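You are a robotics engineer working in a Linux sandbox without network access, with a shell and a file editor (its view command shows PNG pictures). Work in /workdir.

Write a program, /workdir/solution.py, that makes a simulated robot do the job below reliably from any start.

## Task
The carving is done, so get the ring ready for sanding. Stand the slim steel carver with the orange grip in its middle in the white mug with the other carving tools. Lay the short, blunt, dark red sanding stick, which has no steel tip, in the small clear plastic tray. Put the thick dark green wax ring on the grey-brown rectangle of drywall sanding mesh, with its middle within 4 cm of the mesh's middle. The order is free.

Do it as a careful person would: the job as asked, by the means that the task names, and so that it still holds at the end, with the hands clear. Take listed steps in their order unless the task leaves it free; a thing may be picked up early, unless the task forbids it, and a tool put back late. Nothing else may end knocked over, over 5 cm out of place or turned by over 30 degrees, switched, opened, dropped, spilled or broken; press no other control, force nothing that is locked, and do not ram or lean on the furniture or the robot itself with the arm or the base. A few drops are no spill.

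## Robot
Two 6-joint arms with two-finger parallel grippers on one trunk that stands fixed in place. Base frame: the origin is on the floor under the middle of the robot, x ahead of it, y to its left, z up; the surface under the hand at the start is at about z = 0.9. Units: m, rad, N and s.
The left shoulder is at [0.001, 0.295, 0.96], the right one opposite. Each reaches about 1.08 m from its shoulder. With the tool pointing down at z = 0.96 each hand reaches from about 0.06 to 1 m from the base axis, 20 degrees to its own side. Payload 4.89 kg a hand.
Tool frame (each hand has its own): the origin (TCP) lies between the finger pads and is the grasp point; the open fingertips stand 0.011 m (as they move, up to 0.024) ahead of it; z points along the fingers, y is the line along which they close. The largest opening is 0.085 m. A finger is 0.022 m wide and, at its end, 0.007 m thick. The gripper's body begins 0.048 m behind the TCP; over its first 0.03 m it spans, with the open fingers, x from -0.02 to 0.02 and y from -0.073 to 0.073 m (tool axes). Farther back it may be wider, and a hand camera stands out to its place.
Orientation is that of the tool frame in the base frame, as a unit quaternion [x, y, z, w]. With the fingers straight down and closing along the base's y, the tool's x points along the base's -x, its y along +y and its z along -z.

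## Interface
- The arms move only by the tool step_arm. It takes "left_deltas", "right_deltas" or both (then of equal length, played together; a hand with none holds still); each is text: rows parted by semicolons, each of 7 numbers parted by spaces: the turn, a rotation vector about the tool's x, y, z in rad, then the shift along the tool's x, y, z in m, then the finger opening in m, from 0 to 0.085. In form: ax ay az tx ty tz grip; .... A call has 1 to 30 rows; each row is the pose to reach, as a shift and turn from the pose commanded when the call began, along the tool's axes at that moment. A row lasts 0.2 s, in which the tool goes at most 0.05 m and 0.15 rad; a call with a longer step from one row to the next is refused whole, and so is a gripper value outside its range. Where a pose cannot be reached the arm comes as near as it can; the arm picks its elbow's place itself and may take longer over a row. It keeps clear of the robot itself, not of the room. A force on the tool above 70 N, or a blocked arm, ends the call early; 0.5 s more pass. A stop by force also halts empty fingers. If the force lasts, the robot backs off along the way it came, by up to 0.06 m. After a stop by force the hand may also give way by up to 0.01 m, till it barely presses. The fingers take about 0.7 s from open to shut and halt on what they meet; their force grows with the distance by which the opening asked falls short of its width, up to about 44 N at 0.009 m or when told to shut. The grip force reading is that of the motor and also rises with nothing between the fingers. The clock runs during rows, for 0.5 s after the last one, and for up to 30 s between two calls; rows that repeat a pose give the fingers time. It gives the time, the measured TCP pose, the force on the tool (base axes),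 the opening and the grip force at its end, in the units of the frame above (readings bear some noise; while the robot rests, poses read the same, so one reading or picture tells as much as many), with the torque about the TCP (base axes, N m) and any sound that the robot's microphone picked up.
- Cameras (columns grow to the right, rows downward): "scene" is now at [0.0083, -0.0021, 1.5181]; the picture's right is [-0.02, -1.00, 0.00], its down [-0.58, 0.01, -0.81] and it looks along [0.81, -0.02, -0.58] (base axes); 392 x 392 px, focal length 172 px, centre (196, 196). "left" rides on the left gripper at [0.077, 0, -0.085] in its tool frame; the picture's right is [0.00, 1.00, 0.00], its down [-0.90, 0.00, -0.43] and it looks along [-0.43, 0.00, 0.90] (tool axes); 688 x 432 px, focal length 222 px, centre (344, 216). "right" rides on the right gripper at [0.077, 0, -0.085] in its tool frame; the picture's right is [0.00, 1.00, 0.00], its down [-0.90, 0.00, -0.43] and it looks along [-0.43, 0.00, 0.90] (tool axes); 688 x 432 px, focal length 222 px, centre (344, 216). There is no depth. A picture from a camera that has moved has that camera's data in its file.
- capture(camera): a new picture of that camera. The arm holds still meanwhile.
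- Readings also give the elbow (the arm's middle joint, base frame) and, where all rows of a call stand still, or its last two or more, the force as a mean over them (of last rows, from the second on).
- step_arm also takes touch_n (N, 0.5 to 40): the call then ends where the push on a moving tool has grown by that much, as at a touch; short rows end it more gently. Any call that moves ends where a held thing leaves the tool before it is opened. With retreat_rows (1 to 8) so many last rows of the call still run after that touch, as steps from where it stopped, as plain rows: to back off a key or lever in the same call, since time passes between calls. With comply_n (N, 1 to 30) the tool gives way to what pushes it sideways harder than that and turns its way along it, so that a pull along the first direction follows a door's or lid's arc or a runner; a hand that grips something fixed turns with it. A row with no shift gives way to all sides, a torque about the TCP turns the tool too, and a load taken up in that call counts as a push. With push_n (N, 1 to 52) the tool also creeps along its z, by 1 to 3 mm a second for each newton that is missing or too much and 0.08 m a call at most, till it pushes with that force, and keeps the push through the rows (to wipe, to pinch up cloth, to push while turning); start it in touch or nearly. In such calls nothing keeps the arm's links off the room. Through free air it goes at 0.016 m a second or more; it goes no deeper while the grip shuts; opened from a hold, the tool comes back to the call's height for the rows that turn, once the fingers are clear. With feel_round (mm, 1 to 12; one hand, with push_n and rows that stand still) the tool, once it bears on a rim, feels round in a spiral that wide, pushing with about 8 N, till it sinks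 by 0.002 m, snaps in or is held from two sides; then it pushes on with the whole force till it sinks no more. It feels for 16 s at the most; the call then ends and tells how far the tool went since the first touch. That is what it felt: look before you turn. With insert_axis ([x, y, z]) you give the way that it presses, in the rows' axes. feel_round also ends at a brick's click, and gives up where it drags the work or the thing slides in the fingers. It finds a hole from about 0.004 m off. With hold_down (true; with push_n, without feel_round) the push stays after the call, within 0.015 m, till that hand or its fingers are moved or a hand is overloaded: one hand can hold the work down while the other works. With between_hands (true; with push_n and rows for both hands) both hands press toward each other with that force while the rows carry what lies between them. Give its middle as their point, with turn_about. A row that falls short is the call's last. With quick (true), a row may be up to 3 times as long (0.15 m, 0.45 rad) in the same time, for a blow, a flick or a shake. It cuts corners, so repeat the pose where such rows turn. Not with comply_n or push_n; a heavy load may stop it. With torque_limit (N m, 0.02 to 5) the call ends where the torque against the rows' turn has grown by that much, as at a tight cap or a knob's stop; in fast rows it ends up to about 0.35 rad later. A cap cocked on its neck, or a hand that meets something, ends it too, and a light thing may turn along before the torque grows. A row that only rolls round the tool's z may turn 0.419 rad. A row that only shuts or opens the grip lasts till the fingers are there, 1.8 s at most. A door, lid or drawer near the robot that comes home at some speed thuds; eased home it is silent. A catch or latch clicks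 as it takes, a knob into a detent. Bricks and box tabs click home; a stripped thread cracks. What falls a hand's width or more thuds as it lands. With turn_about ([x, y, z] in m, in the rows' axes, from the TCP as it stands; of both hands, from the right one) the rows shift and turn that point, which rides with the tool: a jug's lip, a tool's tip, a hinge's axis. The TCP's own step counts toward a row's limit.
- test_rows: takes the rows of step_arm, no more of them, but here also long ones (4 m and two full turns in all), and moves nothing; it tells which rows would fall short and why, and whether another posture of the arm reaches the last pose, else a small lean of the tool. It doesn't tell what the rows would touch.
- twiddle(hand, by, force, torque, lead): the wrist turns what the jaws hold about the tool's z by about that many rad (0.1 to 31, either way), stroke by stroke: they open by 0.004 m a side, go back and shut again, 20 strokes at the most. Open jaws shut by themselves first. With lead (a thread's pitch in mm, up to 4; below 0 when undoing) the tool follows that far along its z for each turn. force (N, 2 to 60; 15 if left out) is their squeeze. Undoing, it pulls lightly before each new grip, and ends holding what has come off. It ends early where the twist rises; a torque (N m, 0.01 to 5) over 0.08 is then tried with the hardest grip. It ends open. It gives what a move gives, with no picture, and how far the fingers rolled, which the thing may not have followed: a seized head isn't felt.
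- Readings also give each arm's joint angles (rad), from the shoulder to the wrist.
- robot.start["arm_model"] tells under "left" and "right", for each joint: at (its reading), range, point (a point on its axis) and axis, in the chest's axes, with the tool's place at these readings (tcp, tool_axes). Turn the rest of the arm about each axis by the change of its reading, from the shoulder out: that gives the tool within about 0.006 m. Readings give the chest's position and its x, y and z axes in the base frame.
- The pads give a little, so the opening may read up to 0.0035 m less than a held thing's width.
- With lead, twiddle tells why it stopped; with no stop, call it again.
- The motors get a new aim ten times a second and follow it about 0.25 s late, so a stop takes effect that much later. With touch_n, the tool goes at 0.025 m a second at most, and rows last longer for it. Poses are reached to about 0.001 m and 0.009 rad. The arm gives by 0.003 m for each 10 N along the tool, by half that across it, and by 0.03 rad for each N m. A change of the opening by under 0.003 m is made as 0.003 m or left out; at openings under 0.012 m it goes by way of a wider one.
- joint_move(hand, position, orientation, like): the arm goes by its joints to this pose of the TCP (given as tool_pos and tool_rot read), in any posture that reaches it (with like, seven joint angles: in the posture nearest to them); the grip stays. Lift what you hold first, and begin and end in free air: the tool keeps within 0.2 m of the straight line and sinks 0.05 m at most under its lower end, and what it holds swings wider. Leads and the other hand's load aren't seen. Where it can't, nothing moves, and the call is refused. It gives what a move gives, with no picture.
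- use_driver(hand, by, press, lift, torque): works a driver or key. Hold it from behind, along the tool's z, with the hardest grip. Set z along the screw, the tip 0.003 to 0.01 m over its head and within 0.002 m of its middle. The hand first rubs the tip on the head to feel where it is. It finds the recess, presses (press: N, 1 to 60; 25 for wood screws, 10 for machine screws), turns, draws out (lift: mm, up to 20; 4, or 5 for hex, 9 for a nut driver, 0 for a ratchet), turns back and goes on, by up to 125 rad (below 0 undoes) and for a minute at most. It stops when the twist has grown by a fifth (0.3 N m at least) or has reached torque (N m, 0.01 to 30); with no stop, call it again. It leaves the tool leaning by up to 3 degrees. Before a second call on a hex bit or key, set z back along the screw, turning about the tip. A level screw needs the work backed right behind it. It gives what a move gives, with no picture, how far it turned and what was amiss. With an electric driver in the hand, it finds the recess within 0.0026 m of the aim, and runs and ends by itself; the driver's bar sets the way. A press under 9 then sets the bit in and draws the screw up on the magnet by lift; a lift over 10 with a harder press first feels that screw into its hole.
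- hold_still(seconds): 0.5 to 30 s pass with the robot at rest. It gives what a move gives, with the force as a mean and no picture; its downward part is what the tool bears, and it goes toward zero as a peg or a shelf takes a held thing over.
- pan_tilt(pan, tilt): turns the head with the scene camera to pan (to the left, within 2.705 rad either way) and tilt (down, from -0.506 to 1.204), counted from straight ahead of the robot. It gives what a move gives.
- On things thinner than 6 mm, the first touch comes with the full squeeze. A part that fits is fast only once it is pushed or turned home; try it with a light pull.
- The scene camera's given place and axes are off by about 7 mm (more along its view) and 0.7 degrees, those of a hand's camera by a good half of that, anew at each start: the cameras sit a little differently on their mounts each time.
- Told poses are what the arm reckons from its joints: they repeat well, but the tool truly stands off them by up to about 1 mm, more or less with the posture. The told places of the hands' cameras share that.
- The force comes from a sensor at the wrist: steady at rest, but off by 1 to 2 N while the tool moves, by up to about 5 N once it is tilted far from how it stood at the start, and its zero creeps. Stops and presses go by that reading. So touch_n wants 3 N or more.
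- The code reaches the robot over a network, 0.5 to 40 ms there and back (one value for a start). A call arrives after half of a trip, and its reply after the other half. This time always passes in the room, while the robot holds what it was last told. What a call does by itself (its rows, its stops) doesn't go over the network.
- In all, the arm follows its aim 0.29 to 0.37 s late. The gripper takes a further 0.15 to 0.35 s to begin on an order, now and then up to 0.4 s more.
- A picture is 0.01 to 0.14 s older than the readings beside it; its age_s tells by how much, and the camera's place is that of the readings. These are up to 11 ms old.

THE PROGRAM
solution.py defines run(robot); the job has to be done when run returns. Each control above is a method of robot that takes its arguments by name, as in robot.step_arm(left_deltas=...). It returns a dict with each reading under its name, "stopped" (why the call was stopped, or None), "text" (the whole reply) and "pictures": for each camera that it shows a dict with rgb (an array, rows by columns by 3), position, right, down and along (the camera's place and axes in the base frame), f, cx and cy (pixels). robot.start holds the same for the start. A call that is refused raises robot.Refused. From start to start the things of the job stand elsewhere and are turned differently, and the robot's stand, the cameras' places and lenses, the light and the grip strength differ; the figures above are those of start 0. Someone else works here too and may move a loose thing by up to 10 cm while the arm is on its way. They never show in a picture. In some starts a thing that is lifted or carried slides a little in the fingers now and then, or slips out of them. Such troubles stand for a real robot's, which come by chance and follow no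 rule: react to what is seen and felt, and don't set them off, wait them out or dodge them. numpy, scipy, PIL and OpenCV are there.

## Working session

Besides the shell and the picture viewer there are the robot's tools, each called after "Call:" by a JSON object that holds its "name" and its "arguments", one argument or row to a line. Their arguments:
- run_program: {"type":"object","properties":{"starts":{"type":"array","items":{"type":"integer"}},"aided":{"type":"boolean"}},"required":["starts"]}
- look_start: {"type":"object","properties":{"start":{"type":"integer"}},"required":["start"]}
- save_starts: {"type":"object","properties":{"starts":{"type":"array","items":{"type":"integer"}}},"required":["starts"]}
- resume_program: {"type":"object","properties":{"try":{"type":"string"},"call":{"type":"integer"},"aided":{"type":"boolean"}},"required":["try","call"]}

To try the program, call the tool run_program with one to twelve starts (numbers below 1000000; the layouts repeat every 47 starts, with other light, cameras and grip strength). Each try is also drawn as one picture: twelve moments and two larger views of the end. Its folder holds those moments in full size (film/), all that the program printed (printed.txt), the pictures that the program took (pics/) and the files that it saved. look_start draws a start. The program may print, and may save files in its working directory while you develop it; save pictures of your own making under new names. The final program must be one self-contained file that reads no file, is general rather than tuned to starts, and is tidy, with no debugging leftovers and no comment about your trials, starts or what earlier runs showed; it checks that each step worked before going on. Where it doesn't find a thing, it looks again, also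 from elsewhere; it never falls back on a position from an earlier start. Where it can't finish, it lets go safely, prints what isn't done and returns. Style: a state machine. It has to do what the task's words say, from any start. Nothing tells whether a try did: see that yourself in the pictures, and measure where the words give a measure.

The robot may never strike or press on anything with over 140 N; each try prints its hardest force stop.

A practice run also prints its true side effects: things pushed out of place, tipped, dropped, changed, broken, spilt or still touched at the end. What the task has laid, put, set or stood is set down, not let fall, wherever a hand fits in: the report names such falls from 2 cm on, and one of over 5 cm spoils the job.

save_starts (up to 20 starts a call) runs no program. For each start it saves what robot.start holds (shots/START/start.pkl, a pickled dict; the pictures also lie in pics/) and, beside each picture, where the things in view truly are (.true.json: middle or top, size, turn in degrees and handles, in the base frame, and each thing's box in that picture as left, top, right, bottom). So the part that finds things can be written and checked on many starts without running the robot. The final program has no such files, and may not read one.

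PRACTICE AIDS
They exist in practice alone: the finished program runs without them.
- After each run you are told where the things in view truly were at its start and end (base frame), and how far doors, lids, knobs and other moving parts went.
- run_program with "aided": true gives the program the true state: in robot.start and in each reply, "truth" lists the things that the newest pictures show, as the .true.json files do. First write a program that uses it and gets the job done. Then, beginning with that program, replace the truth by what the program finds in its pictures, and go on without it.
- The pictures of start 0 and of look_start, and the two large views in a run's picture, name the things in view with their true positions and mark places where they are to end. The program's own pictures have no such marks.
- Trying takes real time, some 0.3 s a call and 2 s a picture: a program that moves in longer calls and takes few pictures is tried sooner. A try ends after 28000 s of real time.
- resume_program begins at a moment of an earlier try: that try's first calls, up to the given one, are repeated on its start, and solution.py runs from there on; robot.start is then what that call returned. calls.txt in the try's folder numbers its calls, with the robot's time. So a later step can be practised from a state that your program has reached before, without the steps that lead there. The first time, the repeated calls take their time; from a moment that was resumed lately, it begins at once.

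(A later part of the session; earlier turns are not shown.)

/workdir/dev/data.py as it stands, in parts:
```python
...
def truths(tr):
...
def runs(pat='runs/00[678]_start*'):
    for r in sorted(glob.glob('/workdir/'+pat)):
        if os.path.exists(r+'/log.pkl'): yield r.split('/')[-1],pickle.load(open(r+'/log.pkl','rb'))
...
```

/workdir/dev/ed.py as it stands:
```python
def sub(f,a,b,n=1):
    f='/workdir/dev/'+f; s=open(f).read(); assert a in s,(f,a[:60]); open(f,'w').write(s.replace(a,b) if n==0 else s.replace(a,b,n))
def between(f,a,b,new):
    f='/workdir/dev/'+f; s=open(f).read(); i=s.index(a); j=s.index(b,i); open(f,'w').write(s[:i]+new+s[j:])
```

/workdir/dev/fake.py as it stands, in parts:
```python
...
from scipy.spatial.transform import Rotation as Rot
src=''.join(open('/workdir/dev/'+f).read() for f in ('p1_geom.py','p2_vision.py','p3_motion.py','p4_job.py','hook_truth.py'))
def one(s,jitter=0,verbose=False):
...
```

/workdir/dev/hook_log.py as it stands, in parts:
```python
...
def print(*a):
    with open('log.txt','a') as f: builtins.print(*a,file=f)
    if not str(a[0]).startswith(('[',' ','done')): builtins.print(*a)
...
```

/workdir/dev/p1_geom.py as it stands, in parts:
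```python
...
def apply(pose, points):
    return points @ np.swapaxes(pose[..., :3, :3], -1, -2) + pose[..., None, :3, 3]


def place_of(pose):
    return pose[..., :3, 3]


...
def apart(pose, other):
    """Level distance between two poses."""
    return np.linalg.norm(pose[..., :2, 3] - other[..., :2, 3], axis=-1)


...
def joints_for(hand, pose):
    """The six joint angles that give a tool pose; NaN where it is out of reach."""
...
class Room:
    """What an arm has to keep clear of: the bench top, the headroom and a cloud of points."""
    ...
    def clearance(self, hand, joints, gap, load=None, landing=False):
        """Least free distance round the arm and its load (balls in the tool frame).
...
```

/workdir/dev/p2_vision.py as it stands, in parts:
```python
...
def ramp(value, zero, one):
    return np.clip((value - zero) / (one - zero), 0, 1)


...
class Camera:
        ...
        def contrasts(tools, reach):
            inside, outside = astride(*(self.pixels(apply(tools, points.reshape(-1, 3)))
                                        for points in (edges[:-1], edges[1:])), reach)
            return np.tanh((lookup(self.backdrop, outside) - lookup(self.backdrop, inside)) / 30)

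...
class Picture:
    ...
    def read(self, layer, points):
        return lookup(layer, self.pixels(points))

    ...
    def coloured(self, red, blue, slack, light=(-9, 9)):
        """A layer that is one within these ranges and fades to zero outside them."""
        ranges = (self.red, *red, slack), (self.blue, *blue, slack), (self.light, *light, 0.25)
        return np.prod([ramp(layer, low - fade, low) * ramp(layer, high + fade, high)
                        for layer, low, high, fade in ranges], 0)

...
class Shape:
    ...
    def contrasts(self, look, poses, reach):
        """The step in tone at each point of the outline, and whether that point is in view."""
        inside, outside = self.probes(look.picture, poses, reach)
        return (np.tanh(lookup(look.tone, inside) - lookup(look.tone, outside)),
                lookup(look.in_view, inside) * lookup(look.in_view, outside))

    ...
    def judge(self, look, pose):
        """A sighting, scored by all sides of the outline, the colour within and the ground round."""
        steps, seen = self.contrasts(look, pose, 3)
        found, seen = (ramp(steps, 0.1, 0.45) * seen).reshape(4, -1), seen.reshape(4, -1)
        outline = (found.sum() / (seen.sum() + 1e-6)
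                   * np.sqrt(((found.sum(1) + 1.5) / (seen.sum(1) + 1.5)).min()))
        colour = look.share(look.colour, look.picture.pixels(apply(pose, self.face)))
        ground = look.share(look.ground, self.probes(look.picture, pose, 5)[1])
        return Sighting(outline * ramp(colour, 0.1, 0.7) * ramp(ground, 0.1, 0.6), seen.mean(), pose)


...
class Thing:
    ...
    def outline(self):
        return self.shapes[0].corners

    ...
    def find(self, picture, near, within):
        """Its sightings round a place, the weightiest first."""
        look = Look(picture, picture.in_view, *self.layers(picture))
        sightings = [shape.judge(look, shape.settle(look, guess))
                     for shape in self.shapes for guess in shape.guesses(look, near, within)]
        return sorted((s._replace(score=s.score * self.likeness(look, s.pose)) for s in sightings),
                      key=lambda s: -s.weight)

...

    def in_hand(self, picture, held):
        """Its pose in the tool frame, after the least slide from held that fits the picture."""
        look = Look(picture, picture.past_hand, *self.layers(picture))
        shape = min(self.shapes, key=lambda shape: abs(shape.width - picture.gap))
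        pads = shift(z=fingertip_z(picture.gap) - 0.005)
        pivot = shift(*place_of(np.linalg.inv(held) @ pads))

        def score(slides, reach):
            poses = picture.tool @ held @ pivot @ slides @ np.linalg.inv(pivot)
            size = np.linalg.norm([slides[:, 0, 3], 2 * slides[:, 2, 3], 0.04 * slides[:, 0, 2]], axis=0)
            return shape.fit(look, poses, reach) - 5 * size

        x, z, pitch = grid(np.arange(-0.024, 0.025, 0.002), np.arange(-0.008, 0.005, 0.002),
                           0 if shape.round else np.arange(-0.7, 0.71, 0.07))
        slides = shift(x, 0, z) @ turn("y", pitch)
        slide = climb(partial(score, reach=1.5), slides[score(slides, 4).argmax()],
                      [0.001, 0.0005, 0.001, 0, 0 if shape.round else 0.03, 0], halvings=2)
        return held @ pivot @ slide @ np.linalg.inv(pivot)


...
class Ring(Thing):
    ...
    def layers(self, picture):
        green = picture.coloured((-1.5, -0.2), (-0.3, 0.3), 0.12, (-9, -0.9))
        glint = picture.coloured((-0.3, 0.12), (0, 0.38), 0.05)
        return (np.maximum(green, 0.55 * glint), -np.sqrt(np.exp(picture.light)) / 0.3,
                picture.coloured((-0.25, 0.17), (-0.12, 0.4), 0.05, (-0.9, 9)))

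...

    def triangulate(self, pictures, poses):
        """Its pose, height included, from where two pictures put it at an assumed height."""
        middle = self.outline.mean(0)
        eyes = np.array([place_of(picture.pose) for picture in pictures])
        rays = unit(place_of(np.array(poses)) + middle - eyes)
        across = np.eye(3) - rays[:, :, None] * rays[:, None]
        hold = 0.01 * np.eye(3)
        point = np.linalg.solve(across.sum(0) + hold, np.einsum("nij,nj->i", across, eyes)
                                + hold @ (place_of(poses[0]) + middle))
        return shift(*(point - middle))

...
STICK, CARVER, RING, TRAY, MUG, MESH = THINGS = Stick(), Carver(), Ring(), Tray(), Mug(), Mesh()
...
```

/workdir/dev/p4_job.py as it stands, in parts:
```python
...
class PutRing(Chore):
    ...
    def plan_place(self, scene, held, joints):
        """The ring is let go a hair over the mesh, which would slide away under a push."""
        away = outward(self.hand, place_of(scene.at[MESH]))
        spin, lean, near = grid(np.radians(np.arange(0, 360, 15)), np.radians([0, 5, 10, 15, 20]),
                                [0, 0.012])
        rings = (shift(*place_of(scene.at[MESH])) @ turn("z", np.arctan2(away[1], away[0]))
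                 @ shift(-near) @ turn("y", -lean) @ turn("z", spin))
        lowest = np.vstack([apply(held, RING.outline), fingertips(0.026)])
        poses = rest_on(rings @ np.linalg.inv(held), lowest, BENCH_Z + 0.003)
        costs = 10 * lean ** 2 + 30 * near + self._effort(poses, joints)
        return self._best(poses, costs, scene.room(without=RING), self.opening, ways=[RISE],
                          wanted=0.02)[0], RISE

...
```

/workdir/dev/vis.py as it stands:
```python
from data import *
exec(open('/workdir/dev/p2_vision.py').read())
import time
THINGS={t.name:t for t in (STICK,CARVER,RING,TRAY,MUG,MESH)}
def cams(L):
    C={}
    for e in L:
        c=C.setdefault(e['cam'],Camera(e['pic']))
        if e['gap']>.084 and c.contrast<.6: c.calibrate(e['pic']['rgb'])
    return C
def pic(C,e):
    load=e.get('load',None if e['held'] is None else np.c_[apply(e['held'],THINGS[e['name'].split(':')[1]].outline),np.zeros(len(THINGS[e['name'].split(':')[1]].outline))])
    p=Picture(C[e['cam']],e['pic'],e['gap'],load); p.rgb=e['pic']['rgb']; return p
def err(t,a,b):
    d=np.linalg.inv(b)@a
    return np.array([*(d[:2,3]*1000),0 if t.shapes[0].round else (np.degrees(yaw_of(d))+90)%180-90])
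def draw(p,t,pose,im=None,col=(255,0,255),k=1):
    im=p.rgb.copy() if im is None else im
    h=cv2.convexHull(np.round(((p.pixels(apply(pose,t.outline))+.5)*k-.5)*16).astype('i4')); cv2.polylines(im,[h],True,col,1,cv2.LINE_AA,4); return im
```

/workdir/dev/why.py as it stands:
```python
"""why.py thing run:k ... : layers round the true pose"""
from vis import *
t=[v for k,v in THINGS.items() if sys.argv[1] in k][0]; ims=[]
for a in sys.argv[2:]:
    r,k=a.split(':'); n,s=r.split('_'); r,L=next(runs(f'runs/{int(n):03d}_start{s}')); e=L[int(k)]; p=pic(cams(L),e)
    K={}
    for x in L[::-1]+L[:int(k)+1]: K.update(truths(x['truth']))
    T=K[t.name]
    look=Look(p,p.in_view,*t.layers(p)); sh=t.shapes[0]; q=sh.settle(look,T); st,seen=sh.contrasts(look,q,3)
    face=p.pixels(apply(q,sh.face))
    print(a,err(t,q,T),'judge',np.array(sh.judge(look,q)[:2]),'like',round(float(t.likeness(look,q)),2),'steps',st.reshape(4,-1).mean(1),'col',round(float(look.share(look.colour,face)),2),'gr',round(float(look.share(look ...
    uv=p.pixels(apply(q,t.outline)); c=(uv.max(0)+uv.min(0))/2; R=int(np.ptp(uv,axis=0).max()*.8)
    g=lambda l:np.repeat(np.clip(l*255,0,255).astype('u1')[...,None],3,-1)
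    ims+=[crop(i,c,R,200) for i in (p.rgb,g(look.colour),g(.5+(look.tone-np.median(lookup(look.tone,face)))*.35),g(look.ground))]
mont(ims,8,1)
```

View /workdir/dev/a.png

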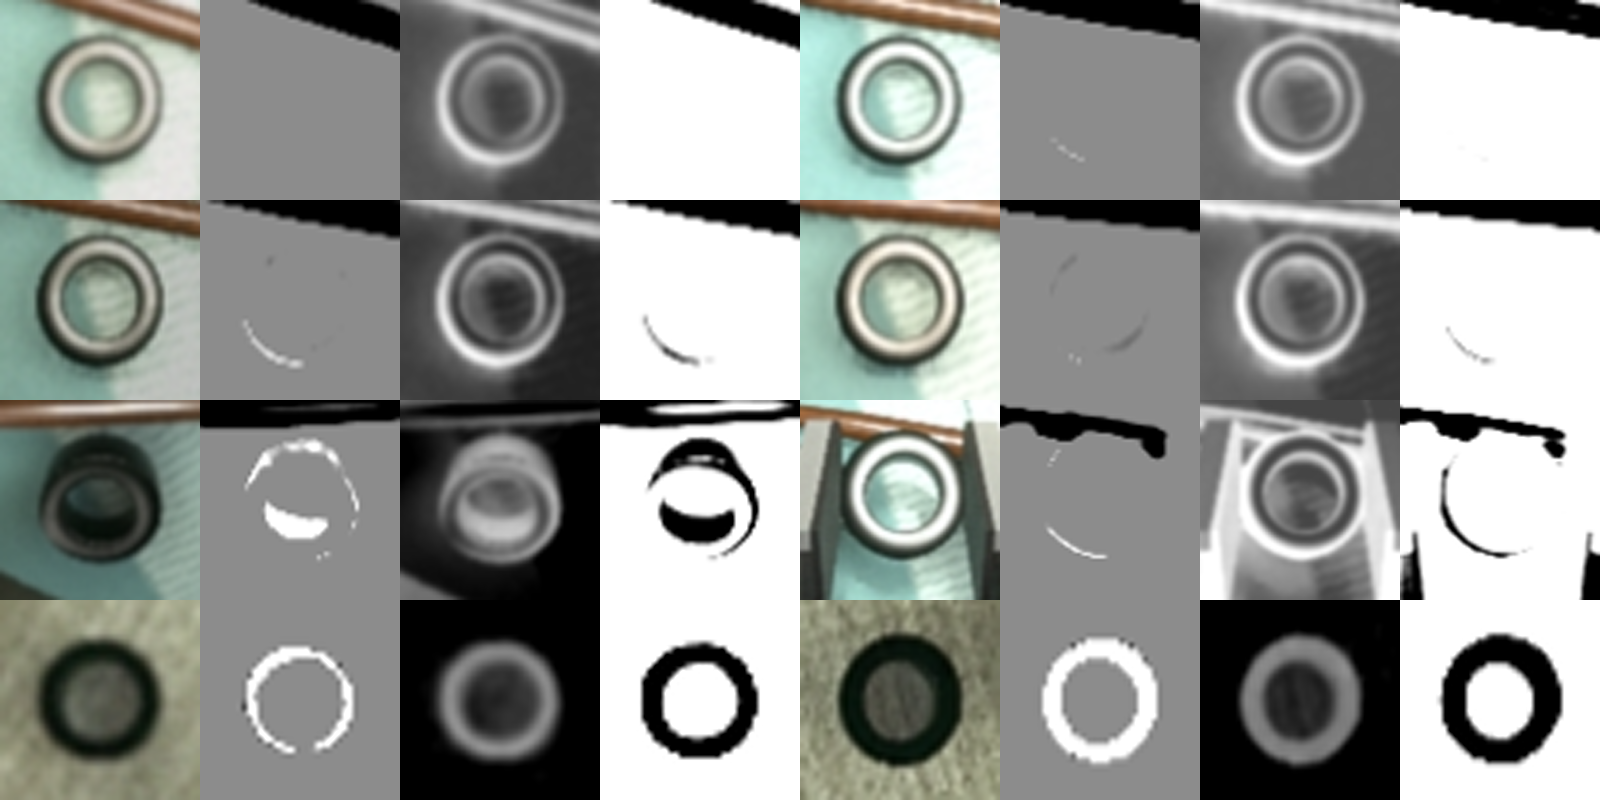

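```bash
cd /workdir/dev; python3 - <<'EOF'
from ed import *
sub('p2_vision.py','''        steps, seen = self.contrasts(look, pose, 3)
''','''        steps, seen = self.contrasts(look, pose, 3)
        steps = np.maximum(steps, self.contrasts(look, pose, 1.3)[0])
''')
between('p2_vision.py','        green = picture.coloured((-1.5','                picture.coloured((-0.25, 0.17)','''        """Seen from straight above, its top may glint white within a thin dark line."""
        green = picture.coloured((-1.5, -0.2), (-0.3, 0.3), 0.12, (-9, -0.9))
        glint = (picture.coloured((-0.3, 0.12), (0.1, 0.38), 0.05)
                 * ramp(cv2.erode(picture.light, np.ones((7, 7))), -0.1, -0.3))
        return (np.maximum(cv2.dilate(green, np.ones((3, 3))), 0.55 * glint),
                -np.exp(picture.light / 2) / 0.25,
''')
sub('p2_vision.py','''    def triangulate(''','''    def in_hand(self, picture, held):
        """No slide that leaves it in the fingers matters for where it is put."""
        return held

    def triangulate(''')
sub('p4_job.py','BENCH_Z + 0.003)','BENCH_Z + 0.004)')
EOF
cat > build.sh <<'EOF'
cd /workdir; cat dev/p1_geom.py dev/p2_vision.py dev/p3_motion.py dev/p4_job.py $1 > solution.py; python3 -c "
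import solution as s,numpy as np
for d in (s.SURVEY,s.SEARCH):
    for h,P in d.items():
        q=s.joints_for(h,np.array(P)); assert np.isfinite(q).all(),(h,q); c=s.Room().clearance(h,q,.085); assert c.min()>.005,(h,c)
"; rm -rf __pycache__
EOF
sh build.sh dev/hook_log.py
```

```text
(no output)
```

Call:
{"name": "run_program", "arguments": {
  "starts": [2,4,6,7,8,10],
  "aided": true
}}

```text
start 2: the program ran to its end; ended at 181 s after 88 calls; force stops 0; side effects: none; picture: runs/009_start2/film.png
truly, at the start (base frame, m): spoon carver middle [0.564, -0.316, 0.904], turned 88.0 degrees; mug top [0.792, -0.325, 0.906], turned -135.0 degrees; sanding stick middle [0.866, -0.016, 0.908], turned 141.0 degrees; clear box top [0.896, -0.237, 0.904], turned 154.0 degrees; wax ring blank middle [0.961, 0.37, 0.902], turned -115.0 degrees; drywall sanding screen middle [0.728, -0.162, 0.9], its own corners [[0.757, -0.063, 0.9], [0.632, -0.198, 0.9], [0.7, -0.261, 0.9], [0.825, -0.127, 0.9]], 100% lying open; wax carver middle [0.782, -0.341, 0.972], turned -121.0 degrees; wax carver middle [0.777, -0.319, 0.972], turned -116.0 degrees; wax ring blank middle [0.69, -0.442, 0.904], turned -135.0 degrees; flat wax file middle [0.584, -0.54, 0.906], turned -133.0 degrees; wax carver middle [0.806, -0.331, 0.972], turned -115.0 degrees; wax carver middle [0.802, -0.311, 0.973], turned -117.0 degrees; tool mug middle [0.779, -0.338, 0.948], turned -135.0 degrees; round file middle [0.617, -0.564, 0.906], turned -134.0 degrees; wax ring blank middle [0.718, -0.484, 0.906], turned -135.0 degrees
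truly, at the end (base frame, m): mug top [0.792, -0.325, 0.906], turned -135.0 degrees; sanding stick middle [0.897, -0.239, 0.912], turned -116.0 degrees; clear box top [0.896, -0.237, 0.904], turned 154.0 degrees; wax ring blank middle [0.726, -0.164, 0.907], turned -148.0 degrees; drywall sanding screen middle [0.728, -0.162, 0.9], its own corners [[0.757, -0.063, 0.9], [0.632, -0.198, 0.9], [0.7, -0.261, 0.9], [0.825, -0.127, 0.9]], 100% lying open; flat wax file middle [0.584, -0.54, 0.906], turned -133.0 degrees; round file middle [0.617, -0.564, 0.906], turned -134.0 degrees; wax ring blank middle [0.69, -0.442, 0.904], turned -135.0 degrees; wax tablet middle [0.467, -0.679, 0.906], turned -127.0 degrees; bench brush middle [0.64, -0.597, 0.909], turned -135.0 degrees; wax ring blank middle [0.718, -0.484, 0.906], turned -135.0 degrees; wax stock drawer middle [0.511, -0.53, 0.777], slid to 0.0 (shut 0.0, open 0.34); wax carver middle [0.782, -0.341, 0.972], turned -121.0 degrees; wax carver middle [0.777, -0.319, 0.973], turned -115.0 degrees; tool mug middle [0.779, -0.338, 0.948], turned -135.0 degrees; wax pen middle [0.656, -0.688, 0.92], turned -135.0 degrees
truly, parts that move: wax stock drawer slides from 0 (shut) to 340 (open) mm: 0 at the start, 0 to 0 on the way, 0 at the end; vice screw turns from 0 (shut) to 3060 (open) degrees: 0 at the start, 0 to 0 on the way, 0 at the end; vice jaw slides from 0 (shut) to 34 (open) mm: 0 at the start, 0 to 0 on the way, 0 at the end; ball bur turns from 0 (shut) to 360 (open) degrees: 0 at the start, 0 to 0 on the way, 0 at the end; top stack drawer slides from 0 (shut) to 340 (open) mm: 0 at the start, 0 to 0 on the way, 0 at the end; pencil drawer slides from 0 (shut) to 280 (open) mm: 0 at the start, 0 to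 0 on the way, 0 at the end; small right drawer slides from 0 (shut) to 220 (open) mm: 0 at the start, 0 to 0 on the way, 0 at the end; thumb screw turns from 0 (shut) to 360 (open) degrees: 0 at the start, 0 to 0 on the way, 0 at the end

start 4: the program ran to its end; ended at 183 s after 84 calls; force stops 0; side effects: none; picture: runs/009_start4/film.png
truly, at the start (base frame, m): spoon carver middle [0.529, -0.381, 0.904], turned -129.0 degrees; mug top [0.827, -0.361, 0.906], turned -135.0 degrees; sanding stick middle [0.947, -0.09, 0.908], turned 154.0 degrees; clear box top [0.927, -0.245, 0.904], turned 93.0 degrees; wax ring blank middle [0.997, 0.335, 0.902], turned -115.0 degrees; drywall sanding screen middle [0.764, -0.198, 0.9], its own corners [[0.792, -0.099, 0.9], [0.667, -0.234, 0.9], [0.735, -0.297, 0.9], [0.86, -0.162, 0.9]], 100% lying open; wax carver middle [0.818, -0.376, 0.972], turned -121.0 degrees; wax carver middle [0.812, -0.354, 0.972], turned -116.0 degrees; wax carver middle [0.842, -0.367, 0.972], turned -115.0 degrees; wax carver middle [0.837, -0.347, 0.973], turned -117.0 degrees; wax ring blank middle [0.725, -0.477, 0.904], turned -135.0 degrees; tool mug middle [0.814, -0.374, 0.948], turned -135.0 degrees; flat wax file middle [0.62, -0.575, 0.906], turned -133.0 degrees; wax ring blank middle [0.753, -0.52, 0.906], turned -135.0 degrees; round file middle [0.652, -0.599, 0.906], turned -134.0 degrees; bench brush middle [0.675, -0.633, 0.909], turned -135.0 degrees
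truly, at the end (base frame, m): spoon carver middle [0.828, -0.39, 0.98], turned 42.0 degrees; mug top [0.827, -0.361, 0.906], turned -135.0 degrees; sanding stick middle [0.927, -0.246, 0.912], turned -177.0 degrees; clear box top [0.927, -0.245, 0.904], turned 93.0 degrees; wax ring blank middle [0.763, -0.199, 0.907], turned -161.0 degrees; drywall sanding screen middle [0.764, -0.198, 0.9], its own corners [[0.792, -0.099, 0.9], [0.667, -0.234, 0.9], [0.735, -0.297, 0.9], [0.86, -0.162, 0.9]], 100% lying open; flat wax file middle [0.62, -0.575, 0.906], turned -133.0 degrees; round file middle [0.652, -0.599, 0.906], turned -134.0 degrees; wax ring blank middle [0.725, -0.477, 0.904], turned -135.0 degrees; wax tablet middle [0.502, -0.714, 0.906], turned -127.0 degrees; wax stock drawer middle [0.546, -0.565, 0.777], slid to 0.0 (shut 0.0, open 0.34); bench brush middle [0.675, -0.633, 0.909], turned -135.0 degrees; wax ring blank middle [0.753, -0.52, 0.906], turned -135.0 degrees; wax carver middle [0.817, -0.377, 0.972], turned -114.0 degrees; wax carver middle [0.813, -0.353, 0.973], turned -114.0 degrees; tool mug middle [0.814, -0.374, 0.948], turned -135.0 degrees
truly, parts that move: top stack drawer slides from 0 (shut) to 340 (open) mm: 0 at the start, 0 to 0 on the way, 0 at the end; vice screw turns from 0 (shut) to 3060 (open) degrees: 0 at the start, 0 to 0 on the way, 0 at the end; vice jaw slides from 0 (shut) to 34 (open) mm: 0 at the start, 0 to 0 on the way, 0 at the end; ball bur turns from 0 (shut) to 360 (open) degrees: 0 at the start, 0 to 0 on the way, 0 at the end; pencil drawer slides from 0 (shut) to 280 (open) mm: 0 at the start, 0 to 0 on the way, 0 at the end; small right drawer slides from 0 (shut) to 220 (open) mm: 0 at the start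, 0 to 0 on the way, 0 at the end; wax stock drawer slides from 0 (shut) to 340 (open) mm: 0 at the start, 0 to 0 on the way, 0 at the end; micromotor dial turns from 0 (shut) to 180 (open) degrees: 0 at the start, 0 to 0 on the way, 0 at the end

start 6: the program ran to its end; ended at 166 s after 83 calls; force stops 0; side effects: none; picture: runs/009_start6/film.png
truly, at the start (base frame, m): spoon carver middle [0.593, -0.301, 0.904], turned 126.0 degrees; mug top [0.792, -0.325, 0.906], turned -135.0 degrees; sanding stick middle [0.804, 0.004, 0.908], turned 78.0 degrees; clear box top [0.872, -0.214, 0.904], turned 77.0 degrees; wax ring blank middle [0.961, 0.37, 0.902], turned -115.0 degrees; drywall sanding screen middle [0.728, -0.162, 0.9], its own corners [[0.757, -0.063, 0.9], [0.632, -0.198, 0.9], [0.7, -0.261, 0.9], [0.825, -0.127, 0.9]], 100% lying open
truly, at the end (base frame, m): mug top [0.792, -0.325, 0.906], turned -135.0 degrees; sanding stick middle [0.871, -0.209, 0.912], turned 8.0 degrees; clear box top [0.872, -0.214, 0.904], turned 77.0 degrees; wax ring blank middle [0.728, -0.162, 0.907], turned -145.0 degrees; drywall sanding screen middle [0.728, -0.163, 0.9], its own corners [[0.757, -0.064, 0.9], [0.632, -0.198, 0.9], [0.7, -0.262, 0.9], [0.825, -0.127, 0.9]], 100% lying open; flat wax file middle [0.584, -0.54, 0.906], turned -133.0 degrees; round file middle [0.617, -0.564, 0.906], turned -134.0 degrees; wax ring blank middle [0.69, -0.442, 0.904], turned -135.0 degrees; wax tablet middle [0.467, -0.679, 0.906], turned -127.0 degrees; bench brush middle [0.64, -0.597, 0.909], turned -135.0 degrees; wax ring blank middle [0.718, -0.484, 0.906], turned -135.0 degrees; wax stock drawer middle [0.511, -0.53, 0.777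], slid to 0.0 (shut 0.0, open 0.34); wax carver middle [0.782, -0.341, 0.972], turned -121.0 degrees; wax carver middle [0.777, -0.319, 0.972], turned -116.0 degrees; tool mug middle [0.779, -0.338, 0.948], turned -135.0 degrees; wax carver middle [0.806, -0.332, 0.972], turned -115.0 degrees
truly, parts that move: wax stock drawer slides from 0 (shut) to 340 (open) mm: 0 at the start, 0 to 0 on the way, 0 at the end; vice screw turns from 0 (shut) to 3060 (open) degrees: 0 at the start, 0 to 0 on the way, 0 at the end; vice jaw slides from 0 (shut) to 34 (open) mm: 0 at the start, 0 to 0 on the way, 0 at the end; ball bur turns from 0 (shut) to 360 (open) degrees: 0 at the start, 0 to 0 on the way, 0 at the end; top stack drawer slides from 0 (shut) to 340 (open) mm: 0 at the start, 0 to 0 on the way, 0 at the end; pencil drawer slides from 0 (shut) to 280 (open) mm: 0 at the start, 0 to 0 on the way, 0 at the end; thumb screw turns from 0 (shut) to 360 (open) degrees: 0 at the start, 0 to 0 on the way, 0 at the end; small right drawer slides from 0 (shut) to 220 (open) mm: 0 at the start, 0 to 0 on the way, 0 at the end

start 7: the program ran to its end; ended at 182 s after 82 calls; force stops 0; side effects: none; picture: runs/009_start7/film.png
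truly, at the start (base frame, m): spoon carver middle [0.581, -0.386, 0.904], turned 143.0 degrees; mug top [0.792, -0.325, 0.906], turned -135.0 degrees; sanding stick middle [0.754, -0.004, 0.908], turned -107.0 degrees; clear box top [1.01, -0.153, 0.904], turned -60.0 degrees; wax ring blank middle [0.961, 0.37, 0.902], turned -115.0 degrees; drywall sanding screen middle [0.728, -0.162, 0.9], its own corners [[0.757, -0.063, 0.9], [0.632, -0.198, 0.9], [0.7, -0.261, 0.9], [0.825, -0.127, 0.9]], 100% lying open; wax carver middle [0.777, -0.319, 0.972], turned -116.0 degrees; wax carver middle [0.782, -0.341, 0.972], turned -121.0 degrees; wax carver middle [0.806, -0.331, 0.972], turned -115.0 degrees; wax carver middle [0.802, -0.311, 0.973], turned -117.0 degrees; wax ring blank middle [0.69, -0.442, 0.904], turned -135.0 degrees; tool mug middle [0.779, -0.338, 0.948], turned -135.0 degrees; flat wax file middle [0.584, -0.54, 0.906], turned -133.0 degrees; round file middle [0.617, -0.564, 0.906], turned -134.0 degrees; wax ring blank middle [0.718, -0.484, 0.906], turned -135.0 degrees
truly, at the end (base frame, m): mug top [0.792, -0.325, 0.906], turned -135.0 degrees; sanding stick middle [1.014, -0.153, 0.912], turned 54.0 degrees; clear box top [1.01, -0.153, 0.904], turned -60.0 degrees; wax ring blank middle [0.728, -0.164, 0.907], turned -148.0 degrees; drywall sanding screen middle [0.728, -0.162, 0.9], its own corners [[0.757, -0.063, 0.9], [0.632, -0.198, 0.9], [0.7, -0.261, 0.9], [0.825, -0.127, 0.9]], 100% lying open; flat wax file middle [0.584, -0.54, 0.906], turned -133.0 degrees; round file middle [0.617, -0.564, 0.906], turned -134.0 degrees; wax ring blank middle [0.69, -0.442, 0.904], turned -135.0 degrees; wax tablet middle [0.467, -0.679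, 0.906], turned -127.0 degrees; bench brush middle [0.64, -0.597, 0.909], turned -135.0 degrees; wax ring blank middle [0.718, -0.484, 0.906], turned -135.0 degrees; wax stock drawer middle [0.511, -0.53, 0.777], slid to 0.0 (shut 0.0, open 0.34); wax carver middle [0.782, -0.341, 0.972], turned -118.0 degrees; wax carver middle [0.777, -0.319, 0.972], turned -115.0 degrees; tool mug middle [0.779, -0.338, 0.948], turned -135.0 degrees; wax carver middle [0.806, -0.331, 0.972], turned -115.0 degrees
truly, parts that move: wax stock drawer slides from 0 (shut) to 340 (open) mm: 0 at the start, 0 to 0 on the way, 0 at the end; vice screw turns from 0 (shut) to 3060 (open) degrees: 0 at the start, 0 to 0 on the way, 0 at the end; vice jaw slides from 0 (shut) to 34 (open) mm: 0 at the start, 0 to 0 on the way, 0 at the end; ball bur turns from 0 (shut) to 360 (open) degrees: 0 at the start, 0 to 0 on the way, 0 at the end; pencil drawer slides from 0 (shut) to 280 (open) mm: 0 at the start, 0 to 0 on the way, 0 at the end; thumb screw turns from 0 (shut) to 360 (open) degrees: 0 at the start, 0 to 0 on the way, 0 at the end; tweezer leg turns from 0 (shut) to 5 (open) degrees: -0 at the start, -0 to -0 on the way, -0 at the end; top stack drawer slides from 0 (shut) to 340 (open) mm: 0 at the start, 0 to 0 on the way, 0 at the end

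start 8: the program ran to its end; ended at 190 s after 92 calls; force stops 0; side effects: none; picture: runs/009_start8/film.png
truly, at the start (base frame, m): spoon carver middle [0.534, -0.471, 0.904], turned 156.0 degrees; mug top [0.827, -0.36, 0.906], turned -135.0 degrees; sanding stick middle [0.89, -0.031, 0.908], turned 135.0 degrees; clear box top [1.05, -0.193, 0.904], turned 44.0 degrees; wax ring blank middle [0.997, 0.335, 0.902], turned -115.0 degrees; drywall sanding screen middle [0.764, -0.198, 0.9], its own corners [[0.792, -0.099, 0.9], [0.667, -0.233, 0.9], [0.735, -0.297, 0.9], [0.86, -0.162, 0.9]], 100% lying open; flat wax file middle [0.62, -0.575, 0.906], turned -133.0 degrees; wax ring blank middle [0.725, -0.477, 0.904], turned -135.0 degrees; round file middle [0.652, -0.599, 0.906], turned -134.0 degrees; wax carver middle [0.818, -0.376, 0.972], turned -121.0 degrees; wax carver middle [0.812, -0.354, 0.972], turned -116.0 degrees; wax carver middle [0.842, -0.367, 0.972], turned -115.0 degrees; wax ring blank middle [0.753, -0.52, 0.906], turned -135.0 degrees; wax carver middle [0.837, -0.346, 0.973], turned -117.0 degrees; tool mug middle [0.814, -0.374, 0.948], turned -135.0 degrees; bench brush middle [0.675, -0.633, 0.909], turned -135.0 degrees
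truly, at the end (base frame, m): spoon carver middle [0.844, -0.387, 0.981], turned 124.0 degrees; mug top [0.827, -0.36, 0.906], turned -135.0 degrees; clear box top [1.048, -0.191, 0.904], turned 44.0 degrees; wax ring blank middle [0.762, -0.197, 0.907], turned -160.0 degrees; drywall sanding screen middle [0.764, -0.198, 0.9], its own corners [[0.792, -0.099, 0.9], [0.667, -0.233, 0.9], [0.735, -0.297, 0.9], [0.86, -0.162, 0.9]], 100% lying open; flat wax file middle [0.62, -0.575, 0.906], turned -133.0 degrees; round file middle [0.652, -0.599, 0.906], turned -134.0 degrees; wax ring blank middle [0.725, -0.477, 0.904], turned -135.0 degrees; wax tablet middle [0.502, -0.714, 0.906], turned -127.0 degrees; wax stock drawer middle [0.546, -0.565, 0.777], slid to 0.0 (shut 0.0, open 0.34); bench brush middle [0.675, -0.633, 0.909], turned -135.0 degrees; wax ring blank middle [0.753, -0.52, 0.906], turned -135.0 degrees; wax carver middle [0.817, -0.376, 0.972], turned -113.0 degrees; wax carver middle [0.813, -0.353, 0.973], turned -111.0 degrees; tool mug middle [0.814, -0.374, 0.948], turned -135.0 degrees; wax carver middle [0.842, -0.367, 0.972], turned -115.0 degrees
truly, parts that move: top stack drawer slides from 0 (shut) to 340 (open) mm: 0 at the start, 0 to 0 on the way, 0 at the end; vice screw turns from 0 (shut) to 3060 (open) degrees: 0 at the start, 0 to 0 on the way, 0 at the end; vice jaw slides from 0 (shut) to 34 (open) mm: 0 at the start, 0 to 0 on the way, 0 at the end; pencil drawer slides from 0 (shut) to 280 (open) mm: 0 at the start, 0 to 0 on the way, 0 at the end; thumb screw turns from 0 (shut) to 360 (open) degrees: 0 at the start, 0 to 0 on the way, 0 at the end; ball bur turns from 0 (shut) to 360 (open) degrees: 0 at the start, 0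 to 0 on the way, 0 at the end; small right drawer slides from 0 (shut) to 220 (open) mm: 0 at the start, 0 to 0 on the way, 0 at the end; wax stock drawer slides from 0 (shut) to 340 (open) mm: 0 at the start, 0 to 0 on the way, 0 at the end

start 10: the program ran to its end; ended at 164 s after 80 calls; force stops 0; side effects: none; picture: runs/009_start10/film.png
truly, at the start (base frame, m): spoon carver middle [0.402, -0.353, 0.904], turned -121.0 degrees; mug top [0.721, -0.325, 0.906], turned -135.0 degrees; sanding stick middle [0.822, 0.006, 0.908], turned -75.0 degrees; clear box top [0.873, -0.216, 0.904], turned 88.0 degrees; wax ring blank middle [0.891, 0.37, 0.902], turned -115.0 degrees; drywall sanding screen middle [0.658, -0.163, 0.9], its own corners [[0.686, -0.064, 0.9], [0.561, -0.198, 0.9], [0.629, -0.262, 0.9], [0.754, -0.127, 0.9]], 100% lying open; wax carver middle [0.711, -0.341, 0.972], turned -121.0 degrees; wax carver middle [0.706, -0.319, 0.972], turned -116.0 degrees; wax carver middle [0.736, -0.332, 0.972], turned -115.0 degrees; wax carver middle [0.731, -0.311, 0.973], turned -117.0 degrees; tool mug middle [0.708, -0.338, 0.948], turned -135.0 degrees; wax ring blank middle [0.619, -0.442, 0.904], turned -135.0 degrees; wax ring blank middle [0.647, -0.484, 0.906], turned -135.0 degrees; flat wax file middle [0.514, -0.54, 0.906], turned -133.0 degrees; round file middle [0.546, -0.564, 0.906], turned -134.0 degrees; micromotor handpiece middle [0.786, -0.487, 0.926], turned -135.0 degrees
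truly, at the end (base frame, m): spoon carver middle [0.724, -0.319, 0.976], turned 111.0 degrees; mug top [0.721, -0.325, 0.906], turned -135.0 degrees; sanding stick middle [0.873, -0.216, 0.912], turned 179.0 degrees; clear box top [0.873, -0.216, 0.904], turned 88.0 degrees; wax ring blank middle [0.657, -0.161, 0.907], turned -149.0 degrees; drywall sanding screen middle [0.658, -0.163, 0.9], its own corners [[0.686, -0.064, 0.9], [0.561, -0.198, 0.9], [0.629, -0.262, 0.9], [0.754, -0.127, 0.9]], 100% lying open; flat wax file middle [0.514, -0.54, 0.906], turned -133.0 degrees; wax ring blank middle [0.619, -0.442, 0.904], turned -135.0 degrees; round file middle [0.546, -0.564, 0.906], turned -134.0 degrees; wax ring blank middle [0.647, -0.484, 0.906], turned -135.0 degrees; bench brush middle [0.569, -0.598, 0.909], turned -135.0 degrees; wax carver middle [0.711, -0.341, 0.972], turned -121.0 degrees; wax carver middle [0.706, -0.319, 0.972], turned -116.0 degrees; tool mug middle [0.708, -0.338, 0.948], turned -135.0 degrees; wax tablet middle [0.396, -0.679, 0.906], turned -127.0 degrees; wax carver middle [0.736, -0.332, 0.972], turned -114.0 degrees
truly, parts that move: vice screw turns from 0 (shut) to 3060 (open) degrees: 0 at the start, 0 to 0 on the way, 0 at the end; vice jaw slides from 0 (shut) to 34 (open) mm: 0 at the start, 0 to 0 on the way, 0 at the end; ball bur turns from 0 (shut) to 360 (open) degrees: 0 at the start, 0 to 0 on the way, 0 at the end; pencil drawer slides from 0 (shut) to 280 (open) mm: 0 at the start, 0 to 0 on the way, 0 at the end; tweezer leg turns from 0 (shut) to 5 (open) degrees: -0 at the start, -0 to -0 on the way, -0 at the end; small right drawer slides from 0 (shut) to 220 (open) mm: 0 at the start, 0 to 0 on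 the way, 0 at the end; thumb screw turns from 0 (shut) to 360 (open) degrees: 0 at the start, 0 to 0 on the way, 0 at the end; top stack drawer slides from 0 (shut) to 340 (open) mm: 0 at the start, 0 to 0 on the way, 0 at the end
```

```bash
cd /workdir/dev; cat > audit.py <<'EOF'
from vis import *
from itertools import groupby
for r,L in runs('runs/'+sys.argv[1]):
    K={};first={};ev=[];E={};raw={}
    for k,e in enumerate(L):
        now=truths(e['truth']); st,th=e['name'].split(':')
        for t in e['truth'] or []:
            if t['name']!='sanding stick' or t['centre'][2]>.85: raw[t['name']]=t
        for n,T in now.items():
            if n in K and apart(T,K[n])>.0025 and n not in('x:wax carver','x:wax chip','x:bur block','x:ring casting','x:brass ring') and not(n==th and (e['held'] is not None or st=='check')): ev.append(f"{n}@{k} moved {1000*apart(T,K[n]):.0f}")
            K[n]=T
        if e['held'] is not None and th in now:
            h=np.linalg.inv(e['pose']@e['held'])@now[th]; d=apply(h,THINGS[th].outline.mean(0)[None])[0]-THINGS[th].outline.mean(0)
            if np.linalg.norm(d)>.003: ev.append(f'held {th}@{k} off {np.round(d*1000)}')
        if st in('approach','carry'):
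            n=th if st=='approach' else {'sanding stick':'tray','carver':'mug','ring':'mesh'}[th]
            if n in now: E[n[:4]]=round(1000*float(np.linalg.norm(place_of(e['at'][n])-place_of(now[n]))),1)
    seq=' '.join(f"{n[:2]}{len(list(g))}" for n,g in groupby(e['name'] for e in L))
    txt=open(f'/workdir/runs/{r}/log.txt').read().split('\n')
    ev+=[l.strip() for l in txt if l and not l.startswith(('[','   feel','done'))]
    res=''
    if K:
        s=apply(np.linalg.inv(K['tray'])@K['sanding stick'],STICK.outline)
        res=f"stick {np.round(1000*np.abs(s[:,:2]).max(0))} top{raw['sanding stick']['foot_top_z'][1]} carver {raw['spoon carver']['foot_top_z']} r{1000*apart(K['carver'],K['mug']):.0f} ring {1000*apart(K['ring'],K['mesh']):.0f} err{list(E.values())}"
    print(r,res,'' if seq=='su4 pr2 ap1 ta1 ca1 ch1 pr2 ap1 ta1 ca1 ch1 su2 pr3 ap1 ta1 ca1 ch1' else '\n    '+seq,*['\n    '+x for x in ev])
EOF
python3 audit.py '009*'; cat ../runs/009_start8/log.txt
```

```text
009_start10 stick [37.  6.] top0.92 carver [0.905, 1.047] r7 ring 2 err[1.0, 0.3, 1.7, 0.4, 2.5, 2.8] 
009_start2 stick [38.  7.] top0.92 carver [0.905, 1.055] r31 ring 3 err[2.3, 1.6, 1.5, 0.9, 1.2, 2.2] 
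    su4 pr2 ap1 ta1 ca1 ch1 pr2 ap1 ta1 ca1 ch1 su2 pr3 ap4 ta1 ca1 ch1 
    x:sanding stick@24 moved 30
009_start4 stick [37.  6.] top0.92 carver [0.905, 1.054] r29 ring 1 err[0.6, 1.3, 0.5, 0.6, 1.1, 0.5] 
    su4 pr2 ap1 ta1 ca1 ch1 pr2 ap1 ta1 ca2 ch1 su2 pr3 ap1 ta1 ca1 ch1 
    x:sanding stick@22 moved 30 
    x:sanding stick@23 moved 30
009_start6 stick [41. 21.] top0.92 carver [0.905, 1.055] r30 ring 1 err[0.0, 0.8, 0.5, 0.7, 1.6, 1.0] 
    su4 pr2 ap1 ta1 ca2 ch1 pr2 ap1 ta1 ca1 ch1 su2 pr3 ap1 ta1 ca1 ch1 
    held sanding stick@8 off [ 1. -0. -6.] 
    held sanding stick@9 off [ 4. -0. -4.] 
    x:sanding stick@23 moved 30
009_start7 stick [38. 24.] top0.92 carver [0.904, 1.048] r5 ring 2 err[1.6, 2.0, 1.0, 1.6, 1.6, 1.7] 
009_start8 stick [37.  7.] top0.92 carver [0.905, 1.056] r32 ring 2 err[1.2, 1.5, 2.1, 1.2, 1.2, 1.7] 
    su9 pr2 ap1 ta1 ca1 ch1 pr2 ap1 ta1 ca1 ch1 su2 pr3 ap1 ta1 ca1 ch1 
    tray@14 moved 3 
    x:parts tray@14 moved 3 
    x:sanding stick@25 moved 29 
    x:sanding stick@26 moved 29 
    x:sanding stick@27 moved 29
[35s cpu5.7 pic9] survey:sanding stick p=[ 0.823 -0.286  1.088] z=[ 0.01 -0.04 -1.  ] gap=0.0850
[41s cpu0.7 pic11] prepare:sanding stick p=[0.821 0.009 1.024] z=[ 0.13  0.02 -0.99] gap=0.0850
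[53s cpu2.1 pic12] approach:sanding stick p=[ 0.874 -0.045  0.983] z=[ 0.29  0.3  -0.91] gap=0.0505
   feel True short [0.0002 0.0002 0.005 ] tip 0.9 roll 0 q [1.02 2.62] 
[64s cpu0.1 pic13] take:sanding stick p=[ 0.875 -0.045  0.962] z=[ 0.29  0.3  -0.91] gap=0.0122
[67s cpu0.2 pic14] carry:sanding stick p=[ 1.032 -0.206  0.968] z=[ 0.39  0.24 -0.89] gap=0.0122
   feel True short [0.0001 0.0002 0.0063] tip 0.9039 roll 6 q [0.34 2.44] 
[74s cpu0.0 pic14] set_down:sanding stick p=[ 1.018 -0.214  0.967] z=[ 0.39  0.24 -0.89] gap=0.0236
[76s cpu0.5 pic15] check:sanding stick p=[ 1.003 -0.214  1.009] z=[ 0.39  0.18 -0.9 ] gap=0.0850
[86s cpu0.7 pic17] prepare:carver p=[ 0.58  -0.489  1.035] z=[-0.09  0.05 -0.99] gap=0.0850
[88s cpu0.1 pic18] approach:carver p=[ 0.557 -0.48   0.982] z=[-0.46  0.19 -0.87] gap=0.0502
   feel True short [0.0005 0.0001 0.0071] tip 0.9 roll 0 q [1.62 0.02] 
[99s cpu0.1 pic19] take:carver p=[ 0.558 -0.479  0.963] z=[-0.46  0.19 -0.87] gap=0.0072
[106s cpu3.5 pic20] carry:carver p=[ 0.843 -0.381  1.138] z=[ 0.54 -0.54 -0.65] gap=0.0072
   feel False short [ 0.0002 -0.0003  0.0002] tip 0.9918 roll 0 q [1.53 0.64] 
[120s cpu0.0 pic20] set_down:carver p=[ 0.808 -0.346  1.042] z=[ 0.54 -0.54 -0.65] gap=0.0194
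[124s cpu0.2 pic21] check:carver p=[ 0.78  -0.414  1.087] z=[ 0.03  0.04 -1.  ] gap=0.0850
[138s cpu1.6 pic23] survey:ring p=[0.9   0.36  1.089] z=[ 0.29 -0.   -0.96] gap=0.0850
[150s cpu0.7 pic26] prepare:ring p=[0.942 0.426 0.962] z=[ 0.29 -0.39 -0.87] gap=0.0850
[161s cpu1.4 pic27] approach:ring p=[0.989 0.329 0.979] z=[ 0.26  0.65 -0.72] gap=0.0505
   feel False short [ 0.0005 -0.0006  0.0004] tip 0.8987 roll -4 q [ 0.3  -2.02] 
[171s cpu0.0 pic28] take:ring p=[0.992 0.33  0.959] z=[ 0.27  0.64 -0.72] gap=0.0270
[175s cpu0.1 pic29] carry:ring p=[ 0.756 -0.199  0.969] z=[ 0.66  0.22 -0.72] gap=0.0270
   feel False short [ 0.      0.0002 -0.0006] tip 0.9063 roll 0 q [ 0.7  -2.22] 
[182s cpu0.0 pic29] set_down:ring p=[ 0.73  -0.208  0.96 ] z=[ 0.66  0.22 -0.72] gap=0.0384
[184s cpu0.3 pic30] check:ring p=[ 0.681 -0.2    1.041] z=[ 0.37 -0.08 -0.92] gap=0.0850
[184s cpu0.0 pic30] review:ring p=[ 0.681 -0.2    1.041] z=[ 0.37 -0.08 -0.92] gap=0.0850
done: lay the sanding stick in the clear tray
done: stand the orange carver in the mug
done: put the green wax ring on the sanding mesh
[190s cpu0.0 pic30] finish:ring p=[0.418 0.399 1.119] z=[ 0. -0. -1.] gap=0.0850
```

```bash
cd /workdir/dev; sed -i "s/'x:wax carver',/'x:wax carver','x:sanding stick','x:parts tray','x:tool mug',/" audit.py; export OMP_NUM_THREADS=1; cat > t9.py <<'EOF'
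from vis import *
for r,L in runs('runs/'+sys.argv[1]):
    C=cams(L); K={}
    for e in L[::-1]: K.update(truths(e['truth']))
    o=[]
    for n,t in THINGS.items():
        ks=[k for k,e in enumerate(L) if e['name'].startswith('survey') and e['cam']==('left' if t is RING else 'right')][:3]
        w=[];f=0
        for k in ks:
            p=pic(C,L[k]); S=t.find(p,[*place_of(p.tool)[:2],.9],.42)
            w.append(max([s.weight for s in S if apart(s.pose,K[n])<.025],default=0)); f=max([f]+[s.weight for s in S if apart(s.pose,K[n])>.06])
        o.append(f"{n[:4]} {'/'.join(f'{10*x:.0f}' for x in w)} f{10*f:.0f}")
    print(r,' | '.join(o),'contrast',round(float(L[2]['contrast']),2),[round(float(e['contrast']),2) for e in L if e['cam']=='left'][1])
EOF
python3 t9.py '009*'; python3 why.py ring 9_2:20 9_2:23; cp a.png b.png; python3 why.py mug 9_8:1 9_8:2 9_4:1 9_4:2; python3 -c "
from PIL import Image; import numpy as np
Image.fromarray(np.vstack([Image.open('a.png'),Image.open('b.png')])).save('a.png')"
```

```text
009_start10 sand 0/10/10 f0 | carv 10/0/0 f7 | ring 0/10 f0 | tray 0/10/10 f5 | mug 4/8/0 f2 | mesh 0/10/0 f4 contrast 0.67 0.55
009_start2 sand 0/10/10 f0 | carv 10/10/0 f2 | ring 0/10 f1 | tray 0/10/10 f5 | mug 1/5/2 f3 | mesh 3/10/0 f2 contrast 0.76 0.53
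009_start4 sand 0/0/10 f0 | carv 10/5/0 f1 | ring 0/10 f5 | tray 0/10/10 f3 | mug 0/2/3 f3 | mesh 6/10/4 f2 contrast 0.64 0.66
009_start6 sand 0/10/10 f0 | carv 10/10/0 f1 | ring 0/10 f0 | tray 0/10/10 f6 | mug 3/4/1 f3 | mesh 3/10/1 f2 contrast 0.6 0.44
009_start7 sand 0/10/0 f0 | carv 10/10/0 f3 | ring 0/10 f0 | tray 0/10/10 f5 | mug 4/7/2 f3 | mesh 4/10/0 f2 contrast 0.72 0.57
009_start8 sand 0/9/10 f0 | carv 10/5/0 f1 | ring 0/10 f5 | tray 0/10/10 f3 | mug 2/2/0 f2 | mesh 7/10/4 f1 contrast 0.55 0.46
9_2:20 [ 0.   -1.29  0.  ] judge [0.92 1.  ] like 1.0 steps [0.98 0.97 0.85 0.57] col 0.79 gr 0.78 rbl [-0.19  0.16 -0.76]
9_2:23 [0.   1.27 0.  ] judge [0.96 1.  ] like 1.0 steps [0.97 0.94 0.77 0.67] col 0.91 gr 0.76 rbl [-0.21  0.14 -1.19]
9_8:1 [5.92 0.46 0.  ] judge [0.28 0.72] like 1.0 steps [0.93 0.9  0.47 0.15] col 0.29 gr 0.95 rbl [ 0.05  0.22 -0.83]
9_8:2 [ 2.46 -3.57  0.  ] judge [0.03 0.78] like 1.0 steps [ 0.59  0.83 -0.02  0.09] col 0.13 gr 0.75 rbl [ 0.1   0.25 -1.09]
9_4:1 [ 3.89 -3.32  0.  ] judge [0.3  0.69] like 1.0 steps [0.93 0.89 0.63 0.21] col 0.31 gr 0.92 rbl [ 0.08  0.22 -0.67]
9_4:2 [-1.39 -4.31  0.  ] judge [0.28 0.81] like 1.0 steps [0.57 0.74 0.11 0.46] col 0.45 gr 0.75 rbl [ 0.13  0.29 -0.23]
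```

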